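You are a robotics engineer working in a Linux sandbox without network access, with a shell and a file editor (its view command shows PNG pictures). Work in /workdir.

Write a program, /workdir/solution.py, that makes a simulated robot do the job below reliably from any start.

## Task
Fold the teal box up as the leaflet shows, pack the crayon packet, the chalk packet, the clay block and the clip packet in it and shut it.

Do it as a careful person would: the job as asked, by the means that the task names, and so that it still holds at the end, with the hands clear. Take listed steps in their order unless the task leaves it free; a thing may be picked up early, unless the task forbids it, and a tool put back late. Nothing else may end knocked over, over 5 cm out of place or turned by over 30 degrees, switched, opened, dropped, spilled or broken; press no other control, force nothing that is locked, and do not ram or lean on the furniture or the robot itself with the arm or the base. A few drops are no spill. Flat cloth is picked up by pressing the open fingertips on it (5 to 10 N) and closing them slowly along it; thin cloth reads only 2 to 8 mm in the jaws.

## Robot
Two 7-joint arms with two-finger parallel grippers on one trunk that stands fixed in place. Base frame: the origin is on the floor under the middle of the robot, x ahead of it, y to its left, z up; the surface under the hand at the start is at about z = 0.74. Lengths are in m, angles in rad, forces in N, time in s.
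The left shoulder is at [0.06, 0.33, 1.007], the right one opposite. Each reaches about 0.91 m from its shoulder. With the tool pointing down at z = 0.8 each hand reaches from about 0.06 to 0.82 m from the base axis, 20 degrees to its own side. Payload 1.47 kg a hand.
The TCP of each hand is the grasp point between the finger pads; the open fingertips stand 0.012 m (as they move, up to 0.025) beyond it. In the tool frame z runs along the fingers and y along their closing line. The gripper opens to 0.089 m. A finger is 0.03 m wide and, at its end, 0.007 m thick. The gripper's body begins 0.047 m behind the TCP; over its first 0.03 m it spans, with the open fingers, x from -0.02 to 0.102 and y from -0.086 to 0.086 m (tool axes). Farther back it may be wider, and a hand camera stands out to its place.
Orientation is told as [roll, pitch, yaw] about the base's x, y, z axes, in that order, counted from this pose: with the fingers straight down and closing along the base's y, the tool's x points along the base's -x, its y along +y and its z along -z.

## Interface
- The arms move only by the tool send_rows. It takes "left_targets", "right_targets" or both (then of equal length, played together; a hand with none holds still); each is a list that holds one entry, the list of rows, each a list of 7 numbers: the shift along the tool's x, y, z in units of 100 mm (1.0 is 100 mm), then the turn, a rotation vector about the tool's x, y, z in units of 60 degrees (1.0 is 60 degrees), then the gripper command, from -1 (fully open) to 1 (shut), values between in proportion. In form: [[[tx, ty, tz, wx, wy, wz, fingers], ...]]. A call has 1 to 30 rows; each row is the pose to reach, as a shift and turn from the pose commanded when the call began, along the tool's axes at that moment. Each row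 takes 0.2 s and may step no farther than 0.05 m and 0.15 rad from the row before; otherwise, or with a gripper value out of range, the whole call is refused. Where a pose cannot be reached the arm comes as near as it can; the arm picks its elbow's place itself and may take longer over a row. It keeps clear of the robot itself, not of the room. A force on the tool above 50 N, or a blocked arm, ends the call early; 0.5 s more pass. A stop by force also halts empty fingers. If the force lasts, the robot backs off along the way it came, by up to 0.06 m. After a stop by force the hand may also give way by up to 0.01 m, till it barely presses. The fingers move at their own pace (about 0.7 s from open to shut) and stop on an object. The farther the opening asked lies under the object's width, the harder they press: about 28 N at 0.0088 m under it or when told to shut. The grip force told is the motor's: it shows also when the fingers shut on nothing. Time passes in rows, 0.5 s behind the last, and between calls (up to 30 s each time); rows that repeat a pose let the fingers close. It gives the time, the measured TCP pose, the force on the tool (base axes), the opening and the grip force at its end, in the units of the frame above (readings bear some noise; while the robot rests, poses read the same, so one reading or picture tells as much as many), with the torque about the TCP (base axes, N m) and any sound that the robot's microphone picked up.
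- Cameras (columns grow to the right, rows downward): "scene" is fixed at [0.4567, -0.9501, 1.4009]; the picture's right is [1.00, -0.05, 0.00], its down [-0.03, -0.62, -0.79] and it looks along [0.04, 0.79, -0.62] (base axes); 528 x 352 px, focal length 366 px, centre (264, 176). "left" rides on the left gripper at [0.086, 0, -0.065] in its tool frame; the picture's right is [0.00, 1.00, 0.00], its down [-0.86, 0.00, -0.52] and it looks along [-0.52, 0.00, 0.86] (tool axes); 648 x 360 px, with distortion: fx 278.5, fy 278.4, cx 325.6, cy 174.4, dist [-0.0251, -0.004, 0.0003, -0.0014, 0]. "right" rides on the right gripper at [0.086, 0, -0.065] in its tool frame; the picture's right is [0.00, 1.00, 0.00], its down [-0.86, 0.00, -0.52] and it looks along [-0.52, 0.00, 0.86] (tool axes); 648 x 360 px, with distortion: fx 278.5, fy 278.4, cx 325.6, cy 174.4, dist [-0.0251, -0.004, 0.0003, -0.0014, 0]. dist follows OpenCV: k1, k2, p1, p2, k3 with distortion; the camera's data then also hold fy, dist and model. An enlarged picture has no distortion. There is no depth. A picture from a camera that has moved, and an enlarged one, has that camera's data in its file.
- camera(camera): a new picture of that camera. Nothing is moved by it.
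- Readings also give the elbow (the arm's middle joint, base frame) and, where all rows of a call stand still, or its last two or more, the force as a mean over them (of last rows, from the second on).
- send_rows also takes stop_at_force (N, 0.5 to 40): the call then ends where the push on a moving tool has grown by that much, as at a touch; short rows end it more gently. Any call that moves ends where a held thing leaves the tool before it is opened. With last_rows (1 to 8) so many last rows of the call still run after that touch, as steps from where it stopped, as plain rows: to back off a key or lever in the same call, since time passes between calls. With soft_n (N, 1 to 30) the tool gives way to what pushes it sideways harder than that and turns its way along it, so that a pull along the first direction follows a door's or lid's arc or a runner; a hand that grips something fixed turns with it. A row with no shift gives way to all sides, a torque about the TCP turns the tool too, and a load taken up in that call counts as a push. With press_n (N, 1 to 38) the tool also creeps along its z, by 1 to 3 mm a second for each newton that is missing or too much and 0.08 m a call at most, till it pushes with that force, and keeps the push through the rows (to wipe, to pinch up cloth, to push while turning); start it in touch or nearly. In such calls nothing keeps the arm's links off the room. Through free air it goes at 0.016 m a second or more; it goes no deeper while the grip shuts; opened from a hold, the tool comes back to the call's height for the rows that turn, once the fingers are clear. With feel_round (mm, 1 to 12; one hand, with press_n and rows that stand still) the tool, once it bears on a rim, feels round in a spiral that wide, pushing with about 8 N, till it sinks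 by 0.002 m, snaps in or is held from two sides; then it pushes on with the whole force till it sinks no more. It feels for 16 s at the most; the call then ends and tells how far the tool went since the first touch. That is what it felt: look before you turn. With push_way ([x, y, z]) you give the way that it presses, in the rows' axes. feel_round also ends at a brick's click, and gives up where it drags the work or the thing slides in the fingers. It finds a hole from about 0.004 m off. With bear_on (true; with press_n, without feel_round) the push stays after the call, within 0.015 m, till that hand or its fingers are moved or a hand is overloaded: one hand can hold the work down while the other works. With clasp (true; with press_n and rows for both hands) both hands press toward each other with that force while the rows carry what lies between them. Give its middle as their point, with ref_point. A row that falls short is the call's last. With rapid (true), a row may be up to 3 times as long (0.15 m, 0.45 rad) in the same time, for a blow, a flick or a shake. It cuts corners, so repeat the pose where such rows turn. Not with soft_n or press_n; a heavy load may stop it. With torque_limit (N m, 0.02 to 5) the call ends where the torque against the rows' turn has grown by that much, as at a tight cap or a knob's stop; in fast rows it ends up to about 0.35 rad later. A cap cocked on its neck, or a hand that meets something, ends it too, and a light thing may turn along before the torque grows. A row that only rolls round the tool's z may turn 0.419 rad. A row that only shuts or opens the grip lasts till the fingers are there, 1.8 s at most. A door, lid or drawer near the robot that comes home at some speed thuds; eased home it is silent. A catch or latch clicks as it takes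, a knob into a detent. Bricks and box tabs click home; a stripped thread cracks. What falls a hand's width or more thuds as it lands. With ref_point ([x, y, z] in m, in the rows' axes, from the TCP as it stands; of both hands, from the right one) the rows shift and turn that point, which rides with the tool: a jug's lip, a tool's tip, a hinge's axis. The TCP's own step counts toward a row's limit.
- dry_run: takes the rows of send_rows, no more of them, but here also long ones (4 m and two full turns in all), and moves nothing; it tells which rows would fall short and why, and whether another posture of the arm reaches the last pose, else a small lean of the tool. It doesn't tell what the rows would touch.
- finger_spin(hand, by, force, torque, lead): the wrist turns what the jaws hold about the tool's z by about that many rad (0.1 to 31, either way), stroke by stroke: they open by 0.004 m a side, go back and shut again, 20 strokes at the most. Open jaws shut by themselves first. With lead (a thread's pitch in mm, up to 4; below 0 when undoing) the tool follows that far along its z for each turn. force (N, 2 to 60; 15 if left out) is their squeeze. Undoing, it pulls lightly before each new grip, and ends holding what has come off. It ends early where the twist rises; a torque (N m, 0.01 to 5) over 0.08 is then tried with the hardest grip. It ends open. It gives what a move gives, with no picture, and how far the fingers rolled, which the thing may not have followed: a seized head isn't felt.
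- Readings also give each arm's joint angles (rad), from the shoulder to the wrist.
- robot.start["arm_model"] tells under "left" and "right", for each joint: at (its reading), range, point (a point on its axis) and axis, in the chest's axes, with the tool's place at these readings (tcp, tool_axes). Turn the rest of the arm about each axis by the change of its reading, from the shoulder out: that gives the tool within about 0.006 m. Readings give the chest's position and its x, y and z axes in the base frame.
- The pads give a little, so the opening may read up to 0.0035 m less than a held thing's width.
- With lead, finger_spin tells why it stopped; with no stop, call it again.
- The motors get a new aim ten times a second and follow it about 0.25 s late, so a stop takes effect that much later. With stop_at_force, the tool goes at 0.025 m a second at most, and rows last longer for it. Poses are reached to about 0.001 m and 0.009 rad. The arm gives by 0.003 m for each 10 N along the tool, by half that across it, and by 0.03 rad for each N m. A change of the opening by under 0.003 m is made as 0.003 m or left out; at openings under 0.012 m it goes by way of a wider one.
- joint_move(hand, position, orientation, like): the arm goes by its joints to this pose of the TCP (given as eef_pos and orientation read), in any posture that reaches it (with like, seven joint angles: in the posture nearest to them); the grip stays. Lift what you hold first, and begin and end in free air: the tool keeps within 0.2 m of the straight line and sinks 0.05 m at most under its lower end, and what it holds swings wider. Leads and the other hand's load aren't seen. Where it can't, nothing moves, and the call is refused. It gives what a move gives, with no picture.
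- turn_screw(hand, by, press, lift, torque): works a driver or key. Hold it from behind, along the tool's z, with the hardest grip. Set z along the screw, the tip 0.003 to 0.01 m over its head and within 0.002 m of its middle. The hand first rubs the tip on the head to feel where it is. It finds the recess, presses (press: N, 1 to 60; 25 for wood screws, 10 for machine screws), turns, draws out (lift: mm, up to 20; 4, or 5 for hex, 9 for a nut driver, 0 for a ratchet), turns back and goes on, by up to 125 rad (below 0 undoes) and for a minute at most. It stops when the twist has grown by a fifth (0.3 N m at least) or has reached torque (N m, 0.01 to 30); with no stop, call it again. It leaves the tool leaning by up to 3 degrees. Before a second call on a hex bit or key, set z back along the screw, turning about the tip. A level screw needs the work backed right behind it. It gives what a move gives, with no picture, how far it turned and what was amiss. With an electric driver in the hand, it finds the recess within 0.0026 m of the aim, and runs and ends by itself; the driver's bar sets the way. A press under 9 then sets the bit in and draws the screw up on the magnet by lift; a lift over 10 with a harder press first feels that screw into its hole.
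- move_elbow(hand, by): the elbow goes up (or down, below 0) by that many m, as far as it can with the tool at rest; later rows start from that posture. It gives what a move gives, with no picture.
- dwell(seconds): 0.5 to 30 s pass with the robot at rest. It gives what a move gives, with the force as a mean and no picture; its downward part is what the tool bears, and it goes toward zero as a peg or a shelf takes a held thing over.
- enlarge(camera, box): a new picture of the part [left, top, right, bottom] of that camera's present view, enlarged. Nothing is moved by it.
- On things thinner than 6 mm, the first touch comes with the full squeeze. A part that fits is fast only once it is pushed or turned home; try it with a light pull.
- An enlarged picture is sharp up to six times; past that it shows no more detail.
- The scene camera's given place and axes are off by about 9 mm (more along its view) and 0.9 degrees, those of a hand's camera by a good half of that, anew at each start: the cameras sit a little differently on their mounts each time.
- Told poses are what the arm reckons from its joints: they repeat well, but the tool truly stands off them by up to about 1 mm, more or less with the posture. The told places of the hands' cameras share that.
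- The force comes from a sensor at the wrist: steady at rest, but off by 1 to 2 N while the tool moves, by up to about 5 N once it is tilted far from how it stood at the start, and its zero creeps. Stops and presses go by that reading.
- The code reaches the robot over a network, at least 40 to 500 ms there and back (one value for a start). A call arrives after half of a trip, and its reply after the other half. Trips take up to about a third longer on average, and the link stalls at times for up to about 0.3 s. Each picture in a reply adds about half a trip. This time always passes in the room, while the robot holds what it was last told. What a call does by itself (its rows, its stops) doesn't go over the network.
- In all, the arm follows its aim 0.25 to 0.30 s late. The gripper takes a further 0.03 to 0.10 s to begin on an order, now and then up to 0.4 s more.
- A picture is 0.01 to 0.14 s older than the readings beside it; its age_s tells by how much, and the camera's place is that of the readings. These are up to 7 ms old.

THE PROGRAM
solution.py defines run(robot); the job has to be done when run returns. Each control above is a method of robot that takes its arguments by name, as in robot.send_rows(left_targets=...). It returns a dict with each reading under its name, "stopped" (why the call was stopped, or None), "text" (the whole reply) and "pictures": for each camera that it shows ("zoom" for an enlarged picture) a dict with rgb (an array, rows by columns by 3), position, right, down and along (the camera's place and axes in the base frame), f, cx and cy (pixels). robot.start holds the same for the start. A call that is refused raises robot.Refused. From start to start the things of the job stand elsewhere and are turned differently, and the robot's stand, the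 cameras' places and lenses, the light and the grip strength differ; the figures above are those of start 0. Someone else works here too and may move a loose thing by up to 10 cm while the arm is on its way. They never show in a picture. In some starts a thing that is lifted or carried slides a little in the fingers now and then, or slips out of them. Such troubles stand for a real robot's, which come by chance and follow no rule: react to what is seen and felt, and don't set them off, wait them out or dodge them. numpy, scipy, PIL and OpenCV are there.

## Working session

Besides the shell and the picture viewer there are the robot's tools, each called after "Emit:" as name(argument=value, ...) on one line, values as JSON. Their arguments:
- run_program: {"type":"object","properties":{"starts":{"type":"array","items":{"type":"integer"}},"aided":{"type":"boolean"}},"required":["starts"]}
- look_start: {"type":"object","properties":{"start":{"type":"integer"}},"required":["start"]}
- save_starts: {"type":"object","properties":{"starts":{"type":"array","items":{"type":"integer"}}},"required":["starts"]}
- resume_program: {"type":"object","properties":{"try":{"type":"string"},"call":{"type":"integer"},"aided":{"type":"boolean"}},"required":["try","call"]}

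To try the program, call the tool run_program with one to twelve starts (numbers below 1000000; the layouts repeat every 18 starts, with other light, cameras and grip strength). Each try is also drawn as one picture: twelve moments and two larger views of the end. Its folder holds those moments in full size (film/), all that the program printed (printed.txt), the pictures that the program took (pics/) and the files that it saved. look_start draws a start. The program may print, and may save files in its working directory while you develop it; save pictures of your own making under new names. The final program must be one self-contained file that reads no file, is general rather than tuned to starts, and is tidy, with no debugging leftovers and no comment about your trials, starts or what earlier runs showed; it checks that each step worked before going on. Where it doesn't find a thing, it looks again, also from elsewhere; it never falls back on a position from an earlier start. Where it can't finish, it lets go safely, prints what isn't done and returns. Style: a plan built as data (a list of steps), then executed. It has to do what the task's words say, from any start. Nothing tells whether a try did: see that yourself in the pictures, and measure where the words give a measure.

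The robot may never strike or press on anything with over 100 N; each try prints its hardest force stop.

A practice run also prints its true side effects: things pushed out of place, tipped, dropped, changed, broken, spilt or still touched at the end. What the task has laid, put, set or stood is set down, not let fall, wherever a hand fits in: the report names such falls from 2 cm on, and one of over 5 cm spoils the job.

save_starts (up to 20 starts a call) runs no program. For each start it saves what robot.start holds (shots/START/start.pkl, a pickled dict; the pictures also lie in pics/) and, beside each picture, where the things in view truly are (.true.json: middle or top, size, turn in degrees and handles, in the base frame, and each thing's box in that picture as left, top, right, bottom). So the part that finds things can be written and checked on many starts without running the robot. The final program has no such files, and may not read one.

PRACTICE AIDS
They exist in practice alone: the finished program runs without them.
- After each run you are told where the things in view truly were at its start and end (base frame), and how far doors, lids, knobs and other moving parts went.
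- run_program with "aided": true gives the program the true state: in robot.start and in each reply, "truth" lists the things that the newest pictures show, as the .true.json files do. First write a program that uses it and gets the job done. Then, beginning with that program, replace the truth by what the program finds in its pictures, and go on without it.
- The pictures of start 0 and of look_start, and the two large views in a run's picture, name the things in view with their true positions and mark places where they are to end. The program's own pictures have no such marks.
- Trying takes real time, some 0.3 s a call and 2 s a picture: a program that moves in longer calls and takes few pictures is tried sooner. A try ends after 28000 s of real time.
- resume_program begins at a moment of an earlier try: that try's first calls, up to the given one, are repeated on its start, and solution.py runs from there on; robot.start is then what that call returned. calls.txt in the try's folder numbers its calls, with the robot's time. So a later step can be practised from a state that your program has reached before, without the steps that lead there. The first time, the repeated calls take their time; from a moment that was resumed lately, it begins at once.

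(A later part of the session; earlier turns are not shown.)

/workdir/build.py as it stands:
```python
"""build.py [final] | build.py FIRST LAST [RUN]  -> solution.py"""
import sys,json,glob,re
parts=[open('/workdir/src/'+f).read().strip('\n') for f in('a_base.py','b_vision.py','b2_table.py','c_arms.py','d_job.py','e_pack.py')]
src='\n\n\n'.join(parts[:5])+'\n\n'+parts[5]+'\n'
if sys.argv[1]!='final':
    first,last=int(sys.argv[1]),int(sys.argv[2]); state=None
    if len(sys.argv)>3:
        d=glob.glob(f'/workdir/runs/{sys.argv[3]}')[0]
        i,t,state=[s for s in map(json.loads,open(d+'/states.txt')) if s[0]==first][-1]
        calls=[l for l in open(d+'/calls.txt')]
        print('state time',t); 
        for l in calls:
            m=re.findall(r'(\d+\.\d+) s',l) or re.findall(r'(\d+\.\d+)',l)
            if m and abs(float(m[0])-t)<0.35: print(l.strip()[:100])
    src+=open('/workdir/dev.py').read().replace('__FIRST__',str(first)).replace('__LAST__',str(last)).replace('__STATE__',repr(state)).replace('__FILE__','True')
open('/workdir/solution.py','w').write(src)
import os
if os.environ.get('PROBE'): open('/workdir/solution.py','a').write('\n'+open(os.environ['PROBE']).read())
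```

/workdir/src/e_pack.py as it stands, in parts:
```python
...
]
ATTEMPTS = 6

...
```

View /workdir/v/end.png

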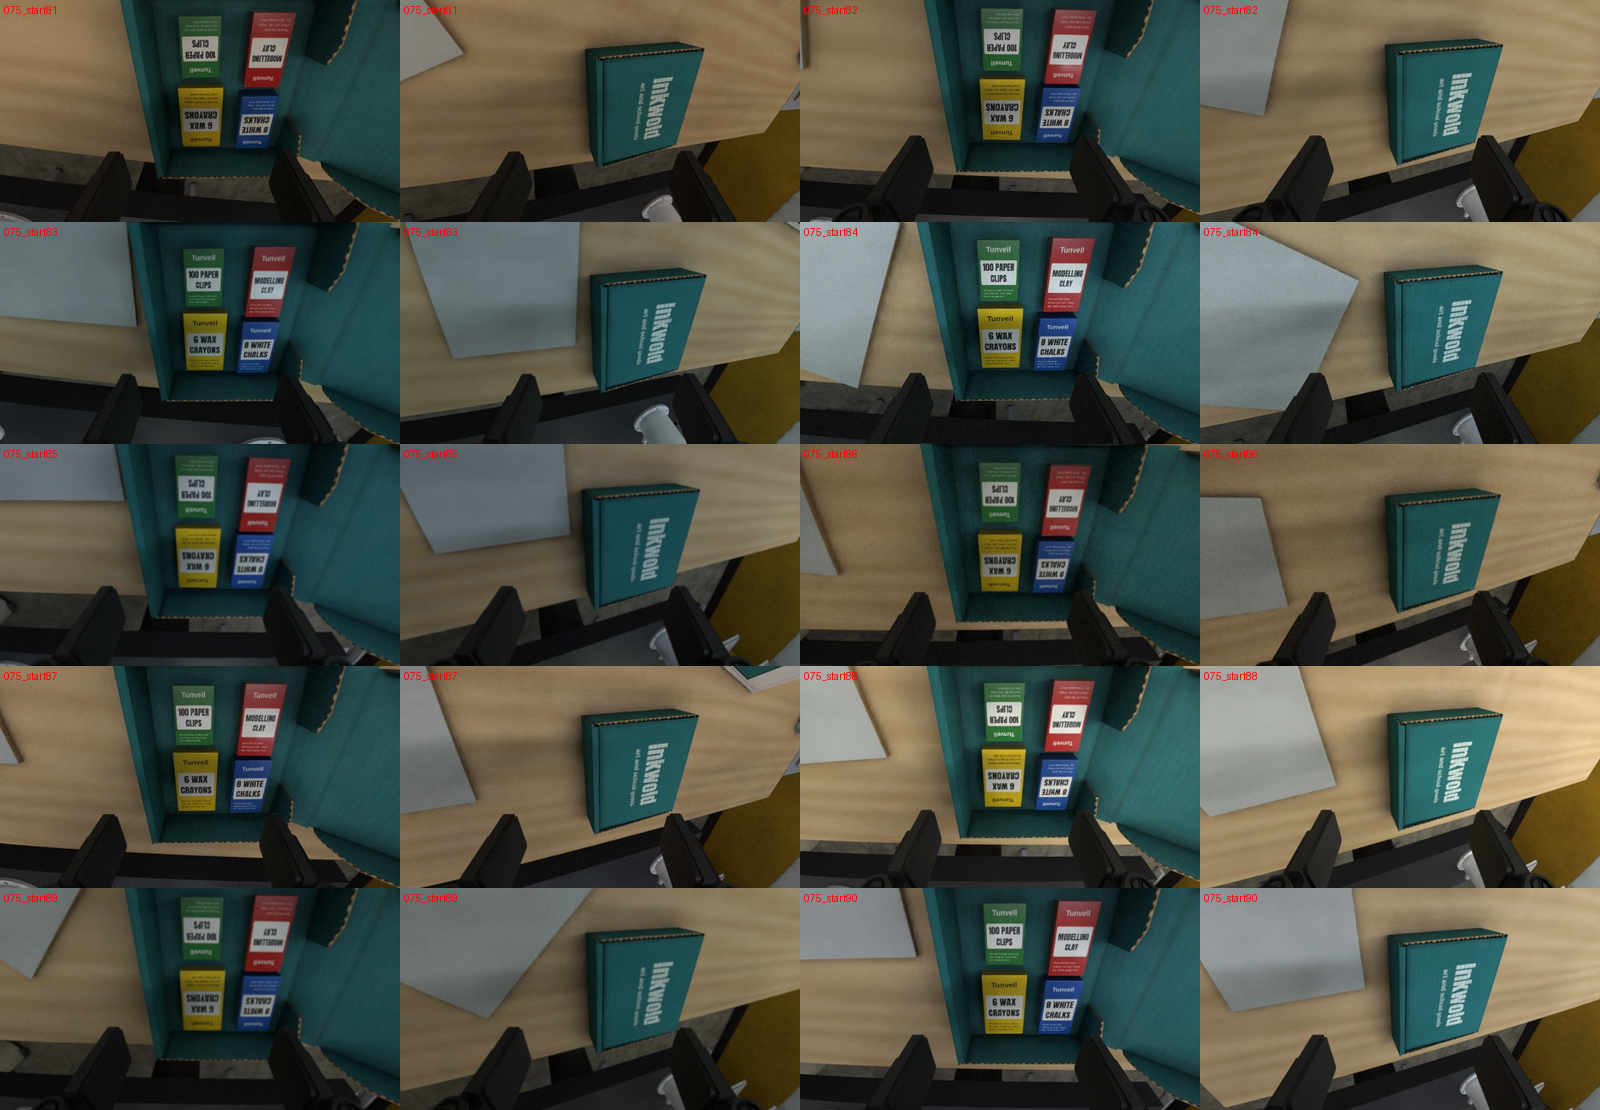

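Emit:
run_program(starts=[91,92,93,94,95,96,97,98], aided=false)

```text
start 91: the program ran to its end; ended at 837 s after 393 calls; force stops 0; side effects: none; picture: runs/076_start91/film.png
truly, at the start (base frame, m): teal box middle [0.495, -0.277, 0.741], turned -152.0 degrees; crayon packet middle [0.661, 0.21, 0.757], turned -175.0 degrees; teal box inside top [0.495, -0.278, 0.743], turned -152.0 degrees; chalk packet middle [0.572, 0.202, 0.759], turned -175.0 degrees; clay block middle [0.674, 0.081, 0.758], turned -175.0 degrees; clip packet middle [0.584, 0.072, 0.758], turned -175.0 degrees; teal box left side middle [0.608, -0.216, 0.741], turned to 0.0 degrees (shut 90.0, open 0.0); teal box left front ear middle [0.554, -0.117, 0.741], turned to -0.0 degrees (shut 90.0, open 0.0); teal box front wall middle [0.441, -0.177, 0.741], turned to -0.0 degrees (shut 90.0, open 0.0); teal box wall top middle [0.427, -0.15, 0.741], turned to -0.0 degrees (shut 90.0, open 0.0); teal box left back ear middle [0.661, -0.315, 0.741], turned to 0.0 degrees (shut 90.0, open 0.0); teal box inner wall middle [0.413, -0.124, 0.741], turned to -0.0 degrees (shut 90.0, open 0.0); teal box back wall middle [0.548, -0.376, 0.741], turned to -0.0 degrees (shut 90.0, open 0.0); teal box right side middle [0.382, -0.337, 0.741], turned to 0.0 degrees (shut 90.0, open 0.0); box leaflet middle [0.832, -0.285, 0.873], turned -77.0 degrees; teal box right front ear middle [0.329, -0.238, 0.741], turned to -0.0 degrees (shut 90.0, open 0.0)
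truly, at the end (base frame, m): teal box wall top middle [0.492, -0.024, 0.795], turned to 84.2 degrees (shut 90.0, open 0.0); teal box front wall middle [0.492, -0.021, 0.768], turned to 89.5 degrees (shut 90.0, open 0.0); teal box inner wall middle [0.493, -0.028, 0.769], turned to 95.0 degrees (shut 90.0, open 0.0); teal box lid flap middle [0.493, -0.033, 0.766], turned to 85.3 degrees (shut 90.0, open 0.0); teal box lid middle [0.494, -0.115, 0.791], turned to 94.5 degrees (shut 90.0, open 0.0); teal box left side middle [0.595, -0.106, 0.768], turned to 89.7 degrees (shut 90.0, open 0.0); teal box left lid wing middle [0.59, -0.111, 0.77], turned to 92.1 degrees (shut 90.0, open 0.0); order board middle [0.623, 0.141, 0.744], turned -175.0 degrees; teal box right lid wing middle [0.397, -0.113, 0.77], turned to 91.2 degrees (shut 90.0, open 0.0); teal box right side middle [0.392, -0.109, 0.768], turned to 89.9 degrees (shut 90.0, open 0.0); teal box back wall middle [0.495, -0.195, 0.768], turned to 87.8 degrees (shut 90.0, open 0.0); box leaflet middle [0.832, -0.285, 0.873], turned -77.0 degrees
truly, parts that move: teal box left side turns from 90 (shut) to 0 (open) degrees: 0 at the start, 0 to 143.9 on the way, 89.7 at the end; teal box left front ear turns from 90 (shut) to 0 (open) degrees: -0 at the start, -21 to 149.2 on the way, 89.6 at the end; teal box front wall turns from 90 (shut) to 0 (open) degrees: -0 at the start, -0.1 to 90.5 on the way, 89.5 at the end; teal box wall top turns from 90 (shut) to 0 (open) degrees: -0 at the start, -0.3 to 97.7 on the way, 84.2 at the end; teal box left back ear turns from 90 (shut) to 0 (open) degrees: 0 at the start, -21 to 149.4 on the way, 89.8 at the end; teal box inner wall turns from 90 (shut) to 0 (open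) degrees: -0 at the start, -1.6 to 109.6 on the way, 95 at the end; teal box back wall turns from 90 (shut) to 0 (open) degrees: -0 at the start, -1 to 90.5 on the way, 87.8 at the end; teal box right side turns from 90 (shut) to 0 (open) degrees: 0 at the start, 0 to 157.7 on the way, 89.9 at the end
The box is folded, packed and shut.

start 92: the program ran to its end; ended at 897 s after 397 calls; force stops 0; side effects: none; picture: runs/076_start92/film.png
truly, at the start (base frame, m): teal box middle [0.564, -0.101, 0.741], turned 166.0 degrees; crayon packet middle [0.672, 0.186, 0.757], turned 69.0 degrees; teal box inside top [0.564, -0.102, 0.743], turned 166.0 degrees; chalk packet middle [0.705, 0.27, 0.759], turned 69.0 degrees; clay block middle [0.551, 0.234, 0.758], turned 69.0 degrees; clip packet middle [0.584, 0.318, 0.758], turned 69.0 degrees; teal box front wall middle [0.592, 0.009, 0.741], turned to -0.0 degrees (shut 90.0, open 0.0); teal box right side middle [0.44, -0.069, 0.741], turned to 0.0 degrees (shut 90.0, open 0.0); teal box wall top middle [0.599, 0.038, 0.741], turned to -0.0 degrees (shut 90.0, open 0.0); teal box right front ear middle [0.468, 0.04, 0.741], turned to -0.0 degrees (shut 90.0, open 0.0); teal box inner wall middle [0.607, 0.066, 0.741], turned to -0.0 degrees (shut 90.0, open 0.0); teal box back wall middle [0.536, -0.211, 0.741], turned to -0.0 degrees (shut 90.0, open 0.0); teal box left side middle [0.688, -0.132, 0.741], turned to 0.0 degrees (shut 90.0, open 0.0); teal box right back ear middle [0.412, -0.178, 0.741], turned to 0.0 degrees (shut 90.0, open 0.0); teal box left front ear middle [0.716, -0.023, 0.741], turned to -0.0 degrees (shut 90.0, open 0.0); teal box left back ear middle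 [0.66, -0.241, 0.741], turned to 0.0 degrees (shut 90.0, open 0.0)
truly, at the end (base frame, m): teal box middle [0.501, -0.093, 0.741], turned -174.0 degrees; teal box wall top middle [0.493, -0.01, 0.795], turned to 85.3 degrees (shut 90.0, open 0.0); teal box front wall middle [0.492, -0.007, 0.768], turned to 89.5 degrees (shut 90.0, open 0.0); teal box inner wall middle [0.493, -0.014, 0.769], turned to 93.9 degrees (shut 90.0, open 0.0); teal box lid flap middle [0.493, -0.018, 0.767], turned to 86.5 degrees (shut 90.0, open 0.0); teal box lid middle [0.501, -0.099, 0.792], turned to 93.4 degrees (shut 90.0, open 0.0); teal box left lid wing middle [0.596, -0.087, 0.771], turned to 93.0 degrees (shut 90.0, open 0.0); teal box left side middle [0.602, -0.083, 0.768], turned to 89.5 degrees (shut 90.0, open 0.0); teal box right lid wing middle [0.405, -0.106, 0.771], turned to 90.7 degrees (shut 90.0, open 0.0); teal box right side middle [0.399, -0.103, 0.768], turned to 89.5 degrees (shut 90.0, open 0.0); teal box back wall middle [0.509, -0.18, 0.768], turned to 88.5 degrees (shut 90.0, open 0.0); order board middle [0.628, 0.252, 0.744], turned 69.0 degrees; box leaflet middle [0.838, -0.157, 0.873], turned -92.0 degrees
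truly, parts that move: teal box front wall turns from 90 (shut) to 0 (open) degrees: -0 at the start, -0.1 to 90.5 on the way, 89.5 at the end; teal box right side turns from 90 (shut) to 0 (open) degrees: 0 at the start, 0 to 146.9 on the way, 89.5 at the end; teal box wall top turns from 90 (shut) to 0 (open) degrees: -0 at the start, -0.3 to 97.7 on the way, 85.3 at the end; teal box right front ear turns from 90 (shut) to 0 (open) degrees: -0 at the start, -27.9 to 149.2 on the way, 89.6 at the end; teal box inner wall turns from 90 (shut) to 0 (open) degrees: -0 at the start, -3.3 to 108.3 on the way, 93.9 at the end; teal box back wall turns from 90 (shut) to 0 (open) degrees: -0 at the start, -0.6 to 90.5 on the way, 88.5 at the end; teal box left side turns from 90 (shut) to 0 (open) degrees: 0 at the start, 0 to 145.2 on the way, 89.5 at the end; teal box right back ear turns from 90 (shut) to 0 (open) degrees: 0 at the start, -27.9 to 150.1 on the way, 89.5 at the end
Could not fold the right wing: the edge slipped off the finger
The box is folded, packed and shut.

start 93: the program ran to its end; ended at 765 s after 385 calls; force stops 0; side effects: none; picture: runs/076_start93/film.png
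truly, at the start (base frame, m): teal box middle [0.457, -0.299, 0.741], turned 148.0 degrees; crayon packet middle [0.696, 0.048, 0.757], turned 79.0 degrees; teal box inside top [0.456, -0.301, 0.743], turned 148.0 degrees; chalk packet middle [0.713, 0.137, 0.759], turned 79.0 degrees; clay block middle [0.569, 0.073, 0.758], turned 79.0 degrees; clip packet middle [0.586, 0.162, 0.758], turned 79.0 degrees; teal box left front ear middle [0.626, -0.272, 0.741], turned to -0.0 degrees (shut 90.0, open 0.0); teal box front wall middle [0.518, -0.203, 0.741], turned to -0.0 degrees (shut 90.0, open 0.0); teal box wall top middle [0.533, -0.178, 0.741], turned to -0.0 degrees (shut 90.0, open 0.0); teal box left side middle [0.566, -0.367, 0.741], turned to -0.0 degrees (shut 90.0, open 0.0); teal box inner wall middle [0.549, -0.153, 0.741], turned to -0.0 degrees (shut 90.0, open 0.0); box leaflet middle [0.832, -0.333, 0.873], turned -93.0 degrees; teal box left back ear middle [0.506, -0.463, 0.741], turned to 0.0 degrees (shut 90.0, open 0.0); teal box right front ear middle [0.409, -0.136, 0.741], turned to 0.0 degrees (shut 90.0, open 0.0); teal box back wall middle [0.397, -0.395, 0.741], turned to -0.0 degrees (shut 90.0, open 0.0); teal box right side middle [0.349, -0.231, 0.741], turned to 0.0 degrees (shut 90.0, open 0.0)
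truly, at the end (base frame, m): teal box wall top middle [0.491, -0.022, 0.795], turned to 84.0 degrees (shut 90.0, open 0.0); teal box front wall middle [0.491, -0.018, 0.768], turned to 89.5 degrees (shut 90.0, open 0.0); teal box inner wall middle [0.491, -0.025, 0.769], turned to 95.1 degrees (shut 90.0, open 0.0); teal box lid flap middle [0.491, -0.03, 0.766], turned to 85.8 degrees (shut 90.0, open 0.0); teal box lid middle [0.492, -0.112, 0.791], turned to 94.1 degrees (shut 90.0, open 0.0); teal box left side middle [0.594, -0.104, 0.768], turned to 89.6 degrees (shut 90.0, open 0.0); teal box left lid wing middle [0.588, -0.108, 0.77], turned to 93.5 degrees (shut 90.0, open 0.0); order board middle [0.641, 0.105, 0.744], turned 79.0 degrees; teal box right lid wing middle [0.396, -0.11, 0.77], turned to 92.2 degrees (shut 90.0, open 0.0); teal box right side middle [0.39, -0.106, 0.768], turned to 89.6 degrees (shut 90.0, open 0.0); teal box back wall middle [0.493, -0.193, 0.768], turned to 88.2 degrees (shut 90.0, open 0.0); box leaflet middle [0.832, -0.333, 0.873], turned -93.0 degrees
truly, parts that move: teal box left front ear turns from 90 (shut) to 0 (open) degrees: -0 at the start, -21.4 to 150.2 on the way, 89.6 at the end; teal box front wall turns from 90 (shut) to 0 (open) degrees: -0 at the start, -0.3 to 90.5 on the way, 89.5 at the end; teal box wall top turns from 90 (shut) to 0 (open) degrees: -0 at the start, -0.3 to 97.7 on the way, 84 at the end; teal box left side turns from 90 (shut) to 0 (open) degrees: -0 at the start, -0 to 144 on the way, 89.6 at the end; teal box inner wall turns from 90 (shut) to 0 (open) degrees: -0 at the start, -3.3 to 109.1 on the way, 95.1 at the end; teal box left back ear turns from 90 (shut) to 0 (open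) degrees: 0 at the start, -21.3 to 150.1 on the way, 89.5 at the end; teal box right front ear turns from 90 (shut) to 0 (open) degrees: 0 at the start, -27.9 to 150.3 on the way, 89.6 at the end; teal box back wall turns from 90 (shut) to 0 (open) degrees: -0 at the start, -0.6 to 90.5 on the way, 88.2 at the end
The box is folded, packed and shut.

start 94: the program ran to its end; ended at 802 s after 412 calls; force stops 0; side effects: none; picture: runs/076_start94/film.png
truly, at the start (base frame, m): teal box middle [0.454, -0.167, 0.741], turned -165.0 degrees; crayon packet middle [0.422, 0.279, 0.757], turned -109.0 degrees; teal box inside top [0.454, -0.169, 0.743], turned -165.0 degrees; chalk packet middle [0.392, 0.194, 0.759], turned -109.0 degrees; clay block middle [0.545, 0.237, 0.758], turned -109.0 degrees; clip packet middle [0.515, 0.152, 0.758], turned -109.0 degrees; teal box front wall middle [0.424, -0.058, 0.741], turned to -0.0 degrees (shut 90.0, open 0.0); teal box right side middle [0.33, -0.201, 0.741], turned to 0.0 degrees (shut 90.0, open 0.0); teal box back wall middle [0.484, -0.276, 0.741], turned to -0.0 degrees (shut 90.0, open 0.0); teal box wall top middle [0.416, -0.029, 0.741], turned to -0.0 degrees (shut 90.0, open 0.0); teal box left side middle [0.578, -0.133, 0.741], turned to 0.0 degrees (shut 90.0, open 0.0); teal box right front ear middle [0.301, -0.093, 0.741], turned to -0.0 degrees (shut 90.0, open 0.0); teal box inner wall middle [0.408, -0.001, 0.741], turned to -0.0 degrees (shut 90.0, open 0.0); teal box right back ear middle [0.361, -0.31, 0.741], turned to 0.0 degrees (shut 90.0, open 0.0); teal box left front ear middle [0.547, -0.025, 0.741], turned to -0.0 degrees (shut 90.0, open 0.0); teal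 box left back ear middle [0.607, -0.241, 0.741], turned to 0.0 degrees (shut 90.0, open 0.0)
truly, at the end (base frame, m): teal box wall top middle [0.49, -0.024, 0.795], turned to 85.4 degrees (shut 90.0, open 0.0); teal box front wall middle [0.49, -0.02, 0.768], turned to 89.5 degrees (shut 90.0, open 0.0); teal box inner wall middle [0.49, -0.027, 0.769], turned to 93.8 degrees (shut 90.0, open 0.0); teal box lid flap middle [0.49, -0.032, 0.766], turned to 85.3 degrees (shut 90.0, open 0.0); teal box lid middle [0.492, -0.114, 0.791], turned to 94.5 degrees (shut 90.0, open 0.0); teal box left side middle [0.593, -0.105, 0.768], turned to 89.7 degrees (shut 90.0, open 0.0); teal box left lid wing middle [0.588, -0.109, 0.77], turned to 91.6 degrees (shut 90.0, open 0.0); teal box right lid wing middle [0.394, -0.114, 0.77], turned to 88.3 degrees (shut 90.0, open 0.0); teal box right side middle [0.39, -0.109, 0.768], turned to 89.7 degrees (shut 90.0, open 0.0); order board middle [0.468, 0.216, 0.744], turned -109.0 degrees; teal box back wall middle [0.494, -0.195, 0.768], turned to 87.8 degrees (shut 90.0, open 0.0); box leaflet middle [0.81, -0.114, 0.873], turned -82.0 degrees
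truly, parts that move: teal box front wall turns from 90 (shut) to 0 (open) degrees: -0 at the start, -0.8 to 90.5 on the way, 89.5 at the end; teal box right side turns from 90 (shut) to 0 (open) degrees: 0 at the start, 0 to 146.7 on the way, 89.7 at the end; teal box back wall turns from 90 (shut) to 0 (open) degrees: -0 at the start, -0.2 to 90.5 on the way, 87.8 at the end; teal box wall top turns from 90 (shut) to 0 (open) degrees: -0 at the start, -0.3 to 97.9 on the way, 85.4 at the end; teal box left side turns from 90 (shut) to 0 (open) degrees: 0 at the start, 0 to 145.6 on the way, 89.7 at the end; teal box right front ear turns from 90 (shut) to 0 (open) degrees: -0 at the start, -27.9 to 150.7 on the way, 89.6 at the end; teal box inner wall turns from 90 (shut) to 0 (open) degrees: -0 at the start, -2 to 109.2 on the way, 93.8 at the end; teal box right back ear turns from 90 (shut) to 0 (open) degrees: 0 at the start, -27.9 to 150 on the way, 89.5 at the end
Could not pack the crayon packet: a finger landed on something
The box is folded, packed and shut.

start 95: the program ran to its end; ended at 956 s after 437 calls; force stops 0; side effects: none; picture: runs/076_start95/film.png
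truly, at the start (base frame, m): teal box middle [0.49, -0.139, 0.741], turned -152.0 degrees; crayon packet middle [0.552, 0.147, 0.757], turned -12.0 degrees; teal box inside top [0.491, -0.14, 0.743], turned -152.0 degrees; chalk packet middle [0.64, 0.128, 0.759], turned -12.0 degrees; clay block middle [0.578, 0.274, 0.758], turned -12.0 degrees; clip packet middle [0.666, 0.256, 0.758], turned -12.0 degrees; order board middle [0.609, 0.201, 0.744], turned -12.0 degrees; teal box right side middle [0.377, -0.2, 0.741], turned to 0.0 degrees (shut 90.0, open 0.0); teal box right back ear middle [0.431, -0.299, 0.741], turned to 0.0 degrees (shut 90.0, open 0.0); teal box right front ear middle [0.324, -0.1, 0.741], turned to -0.0 degrees (shut 90.0, open 0.0); teal box back wall middle [0.544, -0.239, 0.741], turned to -0.0 degrees (shut 90.0, open 0.0); teal box front wall middle [0.437, -0.039, 0.741], turned to -0.0 degrees (shut 90.0, open 0.0); teal box wall top middle [0.422, -0.013, 0.741], turned to -0.0 degrees (shut 90.0, open 0.0); teal box inner wall middle [0.408, 0.013, 0.741], turned to -0.0 degrees (shut 90.0, open 0.0); teal box left side middle [0.603, -0.078, 0.741], turned to 0.0 degrees (shut 90.0, open 0.0); teal box right lid wing middle [0.493, -0.392, 0.741], turned to 0.0 degrees (shut 90.0, open 0.0)
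truly, at the end (base frame, m): teal box middle [0.493, -0.103, 0.741], turned -179.0 degrees; teal box wall top middle [0.491, -0.019, 0.795], turned to 85.8 degrees (shut 90.0, open 0.0); teal box front wall middle [0.491, -0.016, 0.768], turned to 89.5 degrees (shut 90.0, open 0.0); teal box inner wall middle [0.491, -0.023, 0.769], turned to 93.4 degrees (shut 90.0, open 0.0); teal box lid flap middle [0.491, -0.028, 0.766], turned to 85.2 degrees (shut 90.0, open 0.0); teal box lid middle [0.493, -0.11, 0.791], turned to 94.6 degrees (shut 90.0, open 0.0); teal box left side middle [0.594, -0.1, 0.768], turned to 89.7 degrees (shut 90.0, open 0.0); teal box left lid wing middle [0.589, -0.105, 0.77], turned to 93.7 degrees (shut 90.0, open 0.0); order board middle [0.609, 0.201, 0.744], turned -12.0 degrees; teal box right lid wing middle [0.396, -0.11, 0.77], turned to 89.3 degrees (shut 90.0, open 0.0); teal box right side middle [0.391, -0.106, 0.768], turned to 89.7 degrees (shut 90.0, open 0.0); teal box back wall middle [0.495, -0.191, 0.768], turned to 87.8 degrees (shut 90.0, open 0.0); box leaflet middle [0.829, -0.214, 0.873], turned -74.0 degrees
truly, parts that move: teal box right side turns from 90 (shut) to 0 (open) degrees: 0 at the start, 0 to 146.1 on the way, 89.7 at the end; teal box right back ear turns from 90 (shut) to 0 (open) degrees: 0 at the start, -27.5 to 150.8 on the way, 89.6 at the end; teal box right front ear turns from 90 (shut) to 0 (open) degrees: -0 at the start, -27.5 to 149.8 on the way, 89.6 at the end; teal box back wall turns from 90 (shut) to 0 (open) degrees: -0 at the start, -1.4 to 90.5 on the way, 87.8 at the end; teal box front wall turns from 90 (shut) to 0 (open) degrees: -0 at the start, -0.5 to 90.5 on the way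, 89.5 at the end; teal box wall top turns from 90 (shut) to 0 (open) degrees: -0 at the start, -0.2 to 97.4 on the way, 85.8 at the end; teal box inner wall turns from 90 (shut) to 0 (open) degrees: -0 at the start, -2.1 to 109 on the way, 93.4 at the end; teal box left side turns from 90 (shut) to 0 (open) degrees: 0 at the start, 0 to 147.5 on the way, 89.7 at the end
Could not pack the crayon packet: a finger landed on something
The box is folded, packed and shut.

start 96: the program ran to its end; ended at 963 s after 436 calls; force stops 0; side effects: none; picture: runs/076_start96/film.png
truly, at the start (base frame, m): teal box middle [0.522, -0.118, 0.741], turned 171.0 degrees; crayon packet middle [0.498, 0.211, 0.757], turned 12.0 degrees; teal box inside top [0.522, -0.119, 0.743], turned 171.0 degrees; chalk packet middle [0.586, 0.23, 0.759], turned 12.0 degrees; clay block middle [0.471, 0.339, 0.758], turned 12.0 degrees; clip packet middle [0.559, 0.357, 0.758], turned 12.0 degrees; teal box right side middle [0.396, -0.097, 0.741], turned to 0.0 degrees (shut 90.0, open 0.0); teal box right front ear middle [0.414, 0.014, 0.741], turned to -0.0 degrees (shut 90.0, open 0.0); teal box front wall middle [0.541, -0.006, 0.741], turned to -0.0 degrees (shut 90.0, open 0.0); order board middle [0.528, 0.284, 0.744], turned 12.0 degrees; teal box wall top middle [0.545, 0.024, 0.741], turned to -0.0 degrees (shut 90.0, open 0.0); teal box inner wall middle [0.55, 0.053, 0.741], turned to -0.0 degrees (shut 90.0, open 0.0); teal box right back ear middle [0.378, -0.208, 0.741], turned to 0.0 degrees (shut 90.0, open 0.0); teal box back wall middle [0.504, -0.229, 0.741], turned to -0.0 degrees (shut 90.0, open 0.0); teal box left side middle [0.649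, -0.138, 0.741], turned to 0.0 degrees (shut 90.0, open 0.0); teal box left front ear middle [0.667, -0.027, 0.741], turned to -0.0 degrees (shut 90.0, open 0.0)
truly, at the end (base frame, m): teal box middle [0.506, -0.091, 0.741], turned -175.0 degrees; teal box wall top middle [0.499, -0.008, 0.795], turned to 83.4 degrees (shut 90.0, open 0.0); teal box front wall middle [0.498, -0.004, 0.768], turned to 89.5 degrees (shut 90.0, open 0.0); teal box inner wall middle [0.499, -0.011, 0.769], turned to 95.7 degrees (shut 90.0, open 0.0); teal box lid flap middle [0.499, -0.016, 0.767], turned to 85.9 degrees (shut 90.0, open 0.0); teal box lid middle [0.507, -0.098, 0.792], turned to 93.9 degrees (shut 90.0, open 0.0); teal box left lid wing middle [0.602, -0.087, 0.771], turned to 93.2 degrees (shut 90.0, open 0.0); teal box left side middle [0.607, -0.082, 0.768], turned to 89.6 degrees (shut 90.0, open 0.0); teal box right side middle [0.405, -0.1, 0.768], turned to 89.9 degrees (shut 90.0, open 0.0); teal box back wall middle [0.514, -0.178, 0.768], turned to 87.9 degrees (shut 90.0, open 0.0); order board middle [0.528, 0.284, 0.744], turned 12.0 degrees; box leaflet middle [0.873, -0.165, 0.873], turned -98.0 degrees
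truly, parts that move: teal box right side turns from 90 (shut) to 0 (open) degrees: 0 at the start, 0 to 154 on the way, 89.9 at the end; teal box right front ear turns from 90 (shut) to 0 (open) degrees: -0 at the start, -56.1 to 150.2 on the way, 89.6 at the end; teal box front wall turns from 90 (shut) to 0 (open) degrees: -0 at the start, -1 to 90.5 on the way, 89.5 at the end; teal box wall top turns from 90 (shut) to 0 (open) degrees: -0 at the start, -0.3 to 97.8 on the way, 83.4 at the end; teal box inner wall turns from 90 (shut) to 0 (open) degrees: -0 at the start, -4.7 to 110.1 on the way, 95.7 at the end; teal box right back ear turns from 90 (shut) to 0 (open) degrees: 0 at the start, -56 to 150.3 on the way, 89.5 at the end; teal box back wall turns from 90 (shut) to 0 (open) degrees: -0 at the start, -0.5 to 90.5 on the way, 87.9 at the end; teal box left side turns from 90 (shut) to 0 (open) degrees: 0 at the start, 0 to 144.3 on the way, 89.6 at the end
Could not roll the inner wall down: the tabs did not click home
Could not pack the crayon packet: a finger landed on something
The box is folded, packed and shut.

start 97: the program ran to its end; ended at 922 s after 387 calls; force stops 0; side effects: none; picture: runs/076_start97/film.png
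truly, at the start (base frame, m): teal box middle [0.507, -0.209, 0.741], turned -177.0 degrees; crayon packet middle [0.619, 0.173, 0.757], turned 141.0 degrees; teal box inside top [0.507, -0.211, 0.743], turned -177.0 degrees; chalk packet middle [0.549, 0.23, 0.759], turned 141.0 degrees; clay block middle [0.537, 0.072, 0.758], turned 141.0 degrees; clip packet middle [0.467, 0.129, 0.758], turned 141.0 degrees; teal box right front ear middle [0.373, -0.103, 0.742], turned to -0.0 degrees (shut 90.0, open 0.0); teal box front wall middle [0.501, -0.096, 0.742], turned to -0.0 degrees (shut 90.0, open 0.0); teal box right side middle [0.379, -0.216, 0.741], turned to -0.0 degrees (shut 90.0, open 0.0); order board middle [0.543, 0.151, 0.744], turned 141.0 degrees; teal box wall top middle [0.5, -0.066, 0.741], turned to 0.0 degrees (shut 90.0, open 0.0); teal box inner wall middle [0.498, -0.037, 0.741], turned to 0.0 degrees (shut 90.0, open 0.0); teal box right back ear middle [0.385, -0.328, 0.741], turned to 0.0 degrees (shut 90.0, open 0.0); teal box back wall middle [0.512, -0.322, 0.742], turned to 0.0 degrees (shut 90.0, open 0.0); teal box left front ear middle [0.629, -0.09, 0.742], turned to -0.0 degrees (shut 90.0, open 0.0); teal box left side middle [0.635, -0.203, 0.741], turned to -0.0 degrees (shut 90.0, open 0.0)
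truly, at the end (base frame, m): teal box wall top middle [0.463, -0.03, 0.795], turned to 85.4 degrees (shut 90.0, open 0.0); teal box front wall middle [0.462, -0.027, 0.768], turned to 89.5 degrees (shut 90.0, open 0.0); teal box inner wall middle [0.463, -0.034, 0.769], turned to 93.8 degrees (shut 90.0, open 0.0); teal box lid flap middle [0.463, -0.039, 0.766], turned to 85.7 degrees (shut 90.0, open 0.0); teal box lid middle [0.47, -0.12, 0.791], turned to 94.2 degrees (shut 90.0, open 0.0); teal box left side middle [0.571, -0.105, 0.768], turned to 89.6 degrees (shut 90.0, open 0.0); teal box left lid wing middle [0.566, -0.11, 0.77], turned to 91.2 degrees (shut 90.0, open 0.0); order board middle [0.543, 0.151, 0.744], turned 141.0 degrees; teal box right side middle [0.368, -0.122, 0.768], turned to 89.9 degrees (shut 90.0, open 0.0); teal box back wall middle [0.476, -0.201, 0.768], turned to 88.1 degrees (shut 90.0, open 0.0); box leaflet middle [0.832, -0.149, 0.873], turned -91.0 degrees
truly, parts that move: teal box right front ear turns from 90 (shut) to 0 (open) degrees: -0 at the start, -58.5 to 148.2 on the way, 89.6 at the end; teal box front wall turns from 90 (shut) to 0 (open) degrees: -0 at the start, -0.1 to 90.5 on the way, 89.5 at the end; teal box right side turns from 90 (shut) to 0 (open) degrees: -0 at the start, -0 to 154.7 on the way, 89.9 at the end; teal box wall top turns from 90 (shut) to 0 (open) degrees: 0 at the start, -0.3 to 97.5 on the way, 85.4 at the end; teal box inner wall turns from 90 (shut) to 0 (open) degrees: 0 at the start, -2.8 to 109.1 on the way, 93.8 at the end; teal box right back ear turns from 90 (shut) to 0 (open) degrees: 0 at the start, -58.5 to 149.7 on the way, 89.5 at the end; teal box back wall turns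 from 90 (shut) to 0 (open) degrees: 0 at the start, -0.9 to 90.5 on the way, 88.1 at the end; teal box left front ear turns from 90 (shut) to 0 (open) degrees: -0 at the start, -24.8 to 149 on the way, 89.6 at the end
The box is folded, packed and shut.

start 98: the program ran to its end; ended at 477 s after 222 calls; force stops 0; side effects: none; picture: runs/076_start98/film.png
truly, at the start (base frame, m): teal box middle [0.392, -0.173, 0.741], turned -172.0 degrees; crayon packet middle [0.466, 0.224, 0.757], turned 129.0 degrees; teal box inside top [0.392, -0.174, 0.743], turned -172.0 degrees; chalk packet middle [0.41, 0.295, 0.759], turned 129.0 degrees; clay block middle [0.364, 0.143, 0.758], turned 129.0 degrees; clip packet middle [0.308, 0.213, 0.758], turned 129.0 degrees; teal box left side middle [0.519, -0.155, 0.741], turned to 0.0 degrees (shut 90.0, open 0.0); teal box front wall middle [0.376, -0.06, 0.741], turned to -0.0 degrees (shut 90.0, open 0.0); teal box left front ear middle [0.503, -0.043, 0.741], turned to -0.0 degrees (shut 90.0, open 0.0); teal box back wall middle [0.408, -0.285, 0.741], turned to -0.0 degrees (shut 90.0, open 0.0); order board middle [0.387, 0.219, 0.744], turned 129.0 degrees; teal box wall top middle [0.372, -0.031, 0.741], turned to -0.0 degrees (shut 90.0, open 0.0); teal box left back ear middle [0.534, -0.266, 0.741], turned to 0.0 degrees (shut 90.0, open 0.0); box leaflet middle [0.671, -0.289, 0.873], turned -89.0 degrees; teal box inner wall middle [0.368, -0.002, 0.741], turned to -0.0 degrees (shut 90.0, open 0.0); teal box right side middle [0.265, -0.19, 0.741], turned to 0.0 degrees (shut 90.0, open 0.0)
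truly, at the end (base frame, m): teal box middle [0.36, -0.17, 0.742], turned -176.0 degrees; crayon packet middle [0.466, 0.224, 0.757], turned 129.0 degrees; teal box inside top [0.36, -0.172, 0.743], turned -176.0 degrees; chalk packet middle [0.41, 0.295, 0.759], turned 129.0 degrees; clay block middle [0.364, 0.143, 0.758], turned 129.0 degrees; clip packet middle [0.308, 0.213, 0.758], turned 129.0 degrees; teal box wall top middle [0.349, -0.028, 0.742], turned to 0.2 degrees (shut 90.0, open 0.0); teal box right side middle [0.232, -0.18, 0.742], turned to 0.0 degrees (shut 90.0, open 0.0); teal box inner wall middle [0.347, 0.002, 0.742], turned to -0.1 degrees (shut 90.0, open 0.0); teal box front wall middle [0.351, -0.057, 0.742], turned to 0.1 degrees (shut 90.0, open 0.0); teal box left front ear middle [0.479, -0.048, 0.742], turned to 0.0 degrees (shut 90.0, open 0.0); teal box right front ear middle [0.224, -0.068, 0.742], turned to 0.0 degrees (shut 90.0, open 0.0); teal box left side middle [0.488, -0.161, 0.742], turned to 0.1 degrees (shut 90.0, open 0.0); teal box right back ear middle [0.241, -0.292, 0.742], turned to 0.0 degrees (shut 90.0, open 0.0); teal box back wall middle [0.369, -0.283, 0.742], turned to -0.0 degrees (shut 90.0, open 0.0); order board middle [0.387, 0.219, 0.744], turned 129.0 degrees
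truly, parts that move: teal box left side turns from 90 (shut) to 0 (open) degrees: 0 at the start, 0 to 0.1 on the way, 0.1 at the end; teal box front wall turns from 90 (shut) to 0 (open) degrees: -0 at the start, -0.1 to 0.1 on the way, 0.1 at the end; teal box left front ear turns from 90 (shut) to 0 (open) degrees: -0 at the start, -0 to -0 on the way, 0 at the end; teal box back wall turns from 90 (shut) to 0 (open) degrees: -0 at the start, -0 to -0 on the way, -0 at the end; teal box wall top turns from 90 (shut) to 0 (open) degrees: -0 at the start, -0 to 0.3 on the way, 0.2 at the end; teal box left back ear turns from 90 (shut) to 0 (open) degrees: 0 at the start, 0 to 0 on the way, 0 at the end; teal box inner wall turns from 90 (shut) to 0 (open) degrees: -0 at the start, -0.1 to -0 on the way, -0.1 at the end; teal box right side turns from 90 (shut) to 0 (open) degrees: 0 at the start, 0 to 0.1 on the way, 0 at the end
Could not fold the right side up: the edge slipped off the finger
Could not fold the right side up: the edge slipped off the finger
Could not fold the right side up: the edge slipped off the finger
Could not fold the right side up: the edge slipped off the finger
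Could not fold the right side up: the edge slipped off the finger
Could not fold the right side up: the edge slipped off the finger
Not done: fold the right side up, fold the left side up, fold the left back ear in, fold the right back ear in, fold the left front ear in, fold the right front ear in, fold the front wall up, roll the inner wall down, slide the lid clear, fold the left wing, slide the box within reach, fold the right wing, fold the flap, fold the back wall up, pack the crayon packet, pack the chalk packet, pack the clay block, pack the clip packet, shut the lid
```

```bash
cd /workdir; cmp solution.py final_075.py; ls runs/076_start98/pics | wc -l; ls runs/076_start98/film; cat bp.py | head -30; grep -h "STEP [0-3] \|LOOK" runs/073_start80/log.txt | head -14 | cut -c1-110
```

```text
86
00_0s.png
01_26s.png
02_52s.png
03_77s.png
04_100s.png
05_130s.png
06_153s.png
07_197s.png
08_247s.png
09_313s.png
10_392s.png
11_477s.png
from lk import *
import base64,zlib
src=open('src/d_job.py').read(); exec(src[:src.index('class Job')])
def unpack(s):
    a = np.unpackbits(np.frombuffer(zlib.decompress(base64.b64decode(s[0])), np.uint8)).astype(bool).reshape(230, 360)
    t = TableMap.__new__(TableMap); t.things = a; t.edge = s[1]; t.to_things = 4 * (ndimage.distance_transform_edt(~a) - ndimage.distance_transform_edt(a)); return t
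best={}
for d in sorted(glob.glob('runs/*')):
    try: S=json.loads(open(d+'/states.txt').readline())
    except: continue
    if S[0]==1 and isinstance(S[2].get('table'),list): best[int(d.split('start')[1])%18]=(d,S[2])
for k in sorted(best):
    d,S=best[k]; t=unpack(S['table']); print(k,d[5:],'edge',t.edge,'at',np.round(S['place']),end=' ')
    for room in (ROOM_FOR_FRONT,ROOM_FOR_WING,ROOM_FOR_LID):
        g=t.best_place(room); print(g.astype(int),t.trouble(g[None],room).round(),'f%d'%(carry(table_frame(*g),(*room.footing,0))[0]-t.edge),end='  ')
    print()
   0 STEP 0 find the blank #0
  14  LOOK #2 391.8 -179.2 8.2 | -0.2 -6.2 0.2 | e0.67 n259 m0 
  26  LOOK #5 391.7 -174.3 8.1 | -0.3 -1.3 0.1 | e0.23 n782 m0 
  40  LOOK #8 392.4 -171.4 8.1 | 0.4 1.6 0.1 | e0.31 n487 m0 
  40 STEP 1 slide the blank clear #19
  46  LOOK #9 392.0 -173.0 8.1 | 0.0 0.0 0.1 | e0.34 n198 m0 
  67  LOOK #10 360.7 -170.4 5.9 | -0.3 -0.4 -0.1 | e0.35 n188 m0 
  67 STEP 2 fold the right side up #33
  72  LOOK #11 360.8 -170.5 5.9 | -0.2 -0.5 -0.1 | e0.35 n182 m0 
  79  LOOK #12 361.1 -170.5 5.8 | 0.1 -0.5 -0.2 | e0.37 n160 m0 
 114  LOOK #13 372.2 -174.9 9.8 | 0.2 -0.9 -0.2 | e0.40 n190 m0 rbe-13/-13
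 114 STEP 3 fold the left side up #53
 121  LOOK #14 369.8 -173.4 10.1 | -0.2 -0.4 0.1 | e0.39 n207 m0 
 128  LOOK #15 369.7 -173.5 10.1 | -0.3 -0.5 0.1 | e0.40 n187 m0 
```

View /workdir/runs/076_start98/film.png

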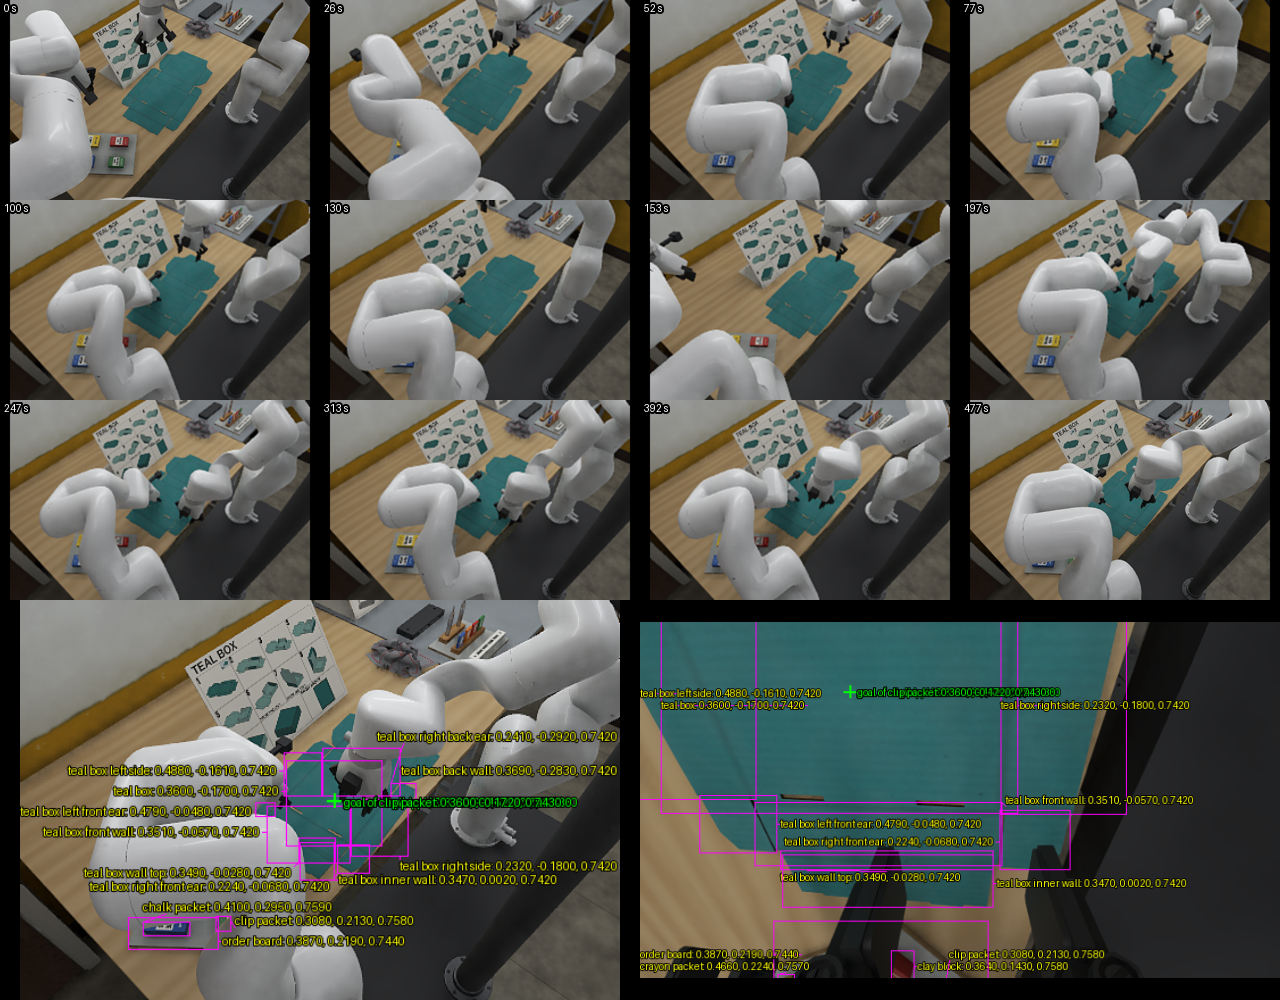

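```bash
cd /workdir && python3 bp.py 2>&1 | cut -c1-190; sed -i 's/^ATTEMPTS = 6/ATTEMPTS = 6/' src/e_pack.py; cat > probe1.py <<'E'
ATTEMPTS = 2
E
PROBE=probe1.py python3 build.py 0 3
```

```text
0 069_start54 edge 300.0 at [ 462. -214.   23.] [ 440 -205    0] [0.] f-20  [ 470 -110    0] [0.] f318  [ 490 -110    0] [0.] f42  
1 073_start55 edge 300.0 at [ 495. -278.   28.] [ 480 -235    0] [0.] f20  [ 470 -120    0] [0.] f318  [ 465 -125    4] [0.] f32  
2 073_start56 edge 348.0 at [ 563. -101.  345.] [ 470 -110    0] [0.] f-38  [ 470 -110    0] [0.] f270  [ 500 -100    4] [0.] f19  
3 066_start39 edge 300.0 at [ 458. -298.  328.] [ 480 -200    0] [0.] f20  [ 470 -110    0] [0.] f318  [ 490 -110    0] [0.] f42  
4 073_start58 edge 300.0 at [ 453. -166.   15.] [ 480 -140    0] [0.] f20  [ 470 -110    0] [0.] f318  [ 490 -110    0] [0.] f42  
5 066_start41 edge 300.0 at [ 490. -139.   28.] [ 480 -165    0] [0.] f20  [ 470 -110    0] [0.] f318  [ 490 -110    0] [0.] f42  
6 073_start60 edge 348.0 at [ 522. -116.  351.] [ 470 -110    0] [0.] f-38  [ 470 -110    0] [0.] f270  [ 500 -100    4] [0.] f19  
7 073_start61 edge 300.0 at [ 507. -208.    3.] [ 480 -240    0] [0.] f20  [ 470 -120    0] [0.] f318  [ 470 -120    4] [0.] f37  
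8 073_start80 edge 208.0 at [ 392. -171.    8.] [ 355 -170    4] [20.] f-16  [ 395 -110   -8] [0.] f303  [ 380 -170   12] [0.] f71  
9 073_start63 edge 352.0 at [515. -68.  -2.] [ 470 -110    0] [0.] f-42  [ 470 -110    0] [0.] f266  [505 -95   4] [0.] f20  
10 066_start46 edge 300.0 at [ 450. -152.   19.] [ 475 -120   -4] [0.] f18  [ 470 -110    0] [0.] f318  [ 490 -110    0] [0.] f42  
11 073_start65 edge 252.0 at [ 489. -275.   -0.] [ 445 -290   -8] [2.] f41  [ 435 -175    0] [0.] f331  [ 430 -175    4] [14.] f45  
12 066_start48 edge 348.0 at [ 533. -157.   -3.] [ 465 -175    0] [0.] f-43  [ 470 -110    0] [0.] f270  [ 500 -100    4] [0.] f19  
13 069_start49 edge 352.0 at [ 571. -253.   11.] [ 470 -260    0] [0.] f-42  [ 470 -140    0] [0.] f266  [ 480 -135    0] [0.] f-20  
14 069_start50 edge 300.0 at [499. -68. 340.] [ 480 -110    0] [0.] f20  [ 470 -110    0] [0.] f318  [ 490 -110    0] [0.] f42  
15 069_start51 edge 252.0 at [ 420. -172.   -4.] [ 445 -105    0] [0.] f33  [ 430 -100   -4] [0.] f310  [ 465 -110    4] [0.] f80  
16 069_start52 edge 300.0 at [ 508. -237.  329.] [ 480 -160    0] [0.] f20  [ 470 -110    0] [0.] f318  [ 490 -110    0] [0.] f42  
17 069_start53 edge 348.0 at [ 523. -225.   -2.] [ 465 -195    0] [0.] f-43  [ 470 -110    0] [0.] f270  [ 500 -100    4] [0.] f19  
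```

Emit:
run_program(starts=[98], aided=true)

```text
start 98: the program ran to its end; ended at 168 s after 76 calls; force stops 0; side effects: none; picture: runs/077_start98/film.png
truly, at the start (base frame, m): teal box middle [0.392, -0.173, 0.741], turned -172.0 degrees; crayon packet middle [0.466, 0.224, 0.757], turned 129.0 degrees; teal box inside top [0.392, -0.174, 0.743], turned -172.0 degrees; chalk packet middle [0.41, 0.295, 0.759], turned 129.0 degrees; clay block middle [0.364, 0.143, 0.758], turned 129.0 degrees; clip packet middle [0.308, 0.213, 0.758], turned 129.0 degrees; teal box left side middle [0.519, -0.155, 0.741], turned to 0.0 degrees (shut 90.0, open 0.0); teal box front wall middle [0.376, -0.06, 0.741], turned to -0.0 degrees (shut 90.0, open 0.0); teal box left front ear middle [0.503, -0.043, 0.741], turned to -0.0 degrees (shut 90.0, open 0.0); teal box back wall middle [0.408, -0.285, 0.741], turned to -0.0 degrees (shut 90.0, open 0.0); order board middle [0.387, 0.219, 0.744], turned 129.0 degrees; teal box wall top middle [0.372, -0.031, 0.741], turned to -0.0 degrees (shut 90.0, open 0.0); teal box left back ear middle [0.534, -0.266, 0.741], turned to 0.0 degrees (shut 90.0, open 0.0); box leaflet middle [0.671, -0.289, 0.873], turned -89.0 degrees; teal box inner wall middle [0.368, -0.002, 0.741], turned to -0.0 degrees (shut 90.0, open 0.0); teal box right side middle [0.265, -0.19, 0.741], turned to 0.0 degrees (shut 90.0, open 0.0)
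truly, at the end (base frame, m): teal box middle [0.36, -0.17, 0.741], turned -174.0 degrees; crayon packet middle [0.466, 0.224, 0.757], turned 129.0 degrees; teal box inside top [0.36, -0.172, 0.743], turned -174.0 degrees; chalk packet middle [0.41, 0.295, 0.759], turned 129.0 degrees; clay block middle [0.364, 0.143, 0.758], turned 129.0 degrees; clip packet middle [0.308, 0.213, 0.758], turned 129.0 degrees; teal box wall top middle [0.345, -0.028, 0.742], turned to 0.6 degrees (shut 90.0, open 0.0); teal box right side middle [0.233, -0.184, 0.741], turned to 0.0 degrees (shut 90.0, open 0.0); teal box inner wall middle [0.342, 0.001, 0.742], turned to -0.0 degrees (shut 90.0, open 0.0); teal box left front ear middle [0.476, -0.045, 0.742], turned to 0.0 degrees (shut 90.0, open 0.0); teal box front wall middle [0.348, -0.058, 0.742], turned to 0.0 degrees (shut 90.0, open 0.0); teal box right front ear middle [0.221, -0.072, 0.742], turned to 0.0 degrees (shut 90.0, open 0.0); teal box left side middle [0.488, -0.157, 0.742], turned to 0.0 degrees (shut 90.0, open 0.0); teal box right back ear middle [0.244, -0.296, 0.742], turned to 0.0 degrees (shut 90.0, open 0.0); teal box back wall middle [0.372, -0.283, 0.741], turned to -0.0 degrees (shut 90.0, open 0.0); order board middle [0.387, 0.219, 0.744], turned 129.0 degrees
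truly, parts that move: teal box left side turns from 90 (shut) to 0 (open) degrees: 0 at the start, 0 to 0 on the way, 0 at the end; teal box front wall turns from 90 (shut) to 0 (open) degrees: -0 at the start, -0.1 to -0 on the way, 0 at the end; teal box left front ear turns from 90 (shut) to 0 (open) degrees: -0 at the start, -0 to -0 on the way, 0 at the end; teal box back wall turns from 90 (shut) to 0 (open) degrees: -0 at the start, -0 to -0 on the way, -0 at the end; teal box wall top turns from 90 (shut) to 0 (open) degrees: -0 at the start, -0 to 0.6 on the way, 0.6 at the end; teal box left back ear turns from 90 (shut) to 0 (open) degrees: 0 at the start, 0 to 0 on the way, 0 at the end; teal box inner wall turns from 90 (shut) to 0 (open) degrees: -0 at the start, -0 to -0 on the way, -0 at the end; teal box right side turns from 90 (shut) to 0 (open) degrees: 0 at the start, 0 to 0 on the way, 0 at the end
Could not fold the right side up: the edge slipped off the finger
Could not fold the right side up: the edge slipped off the finger
Not done: fold the right side up
```

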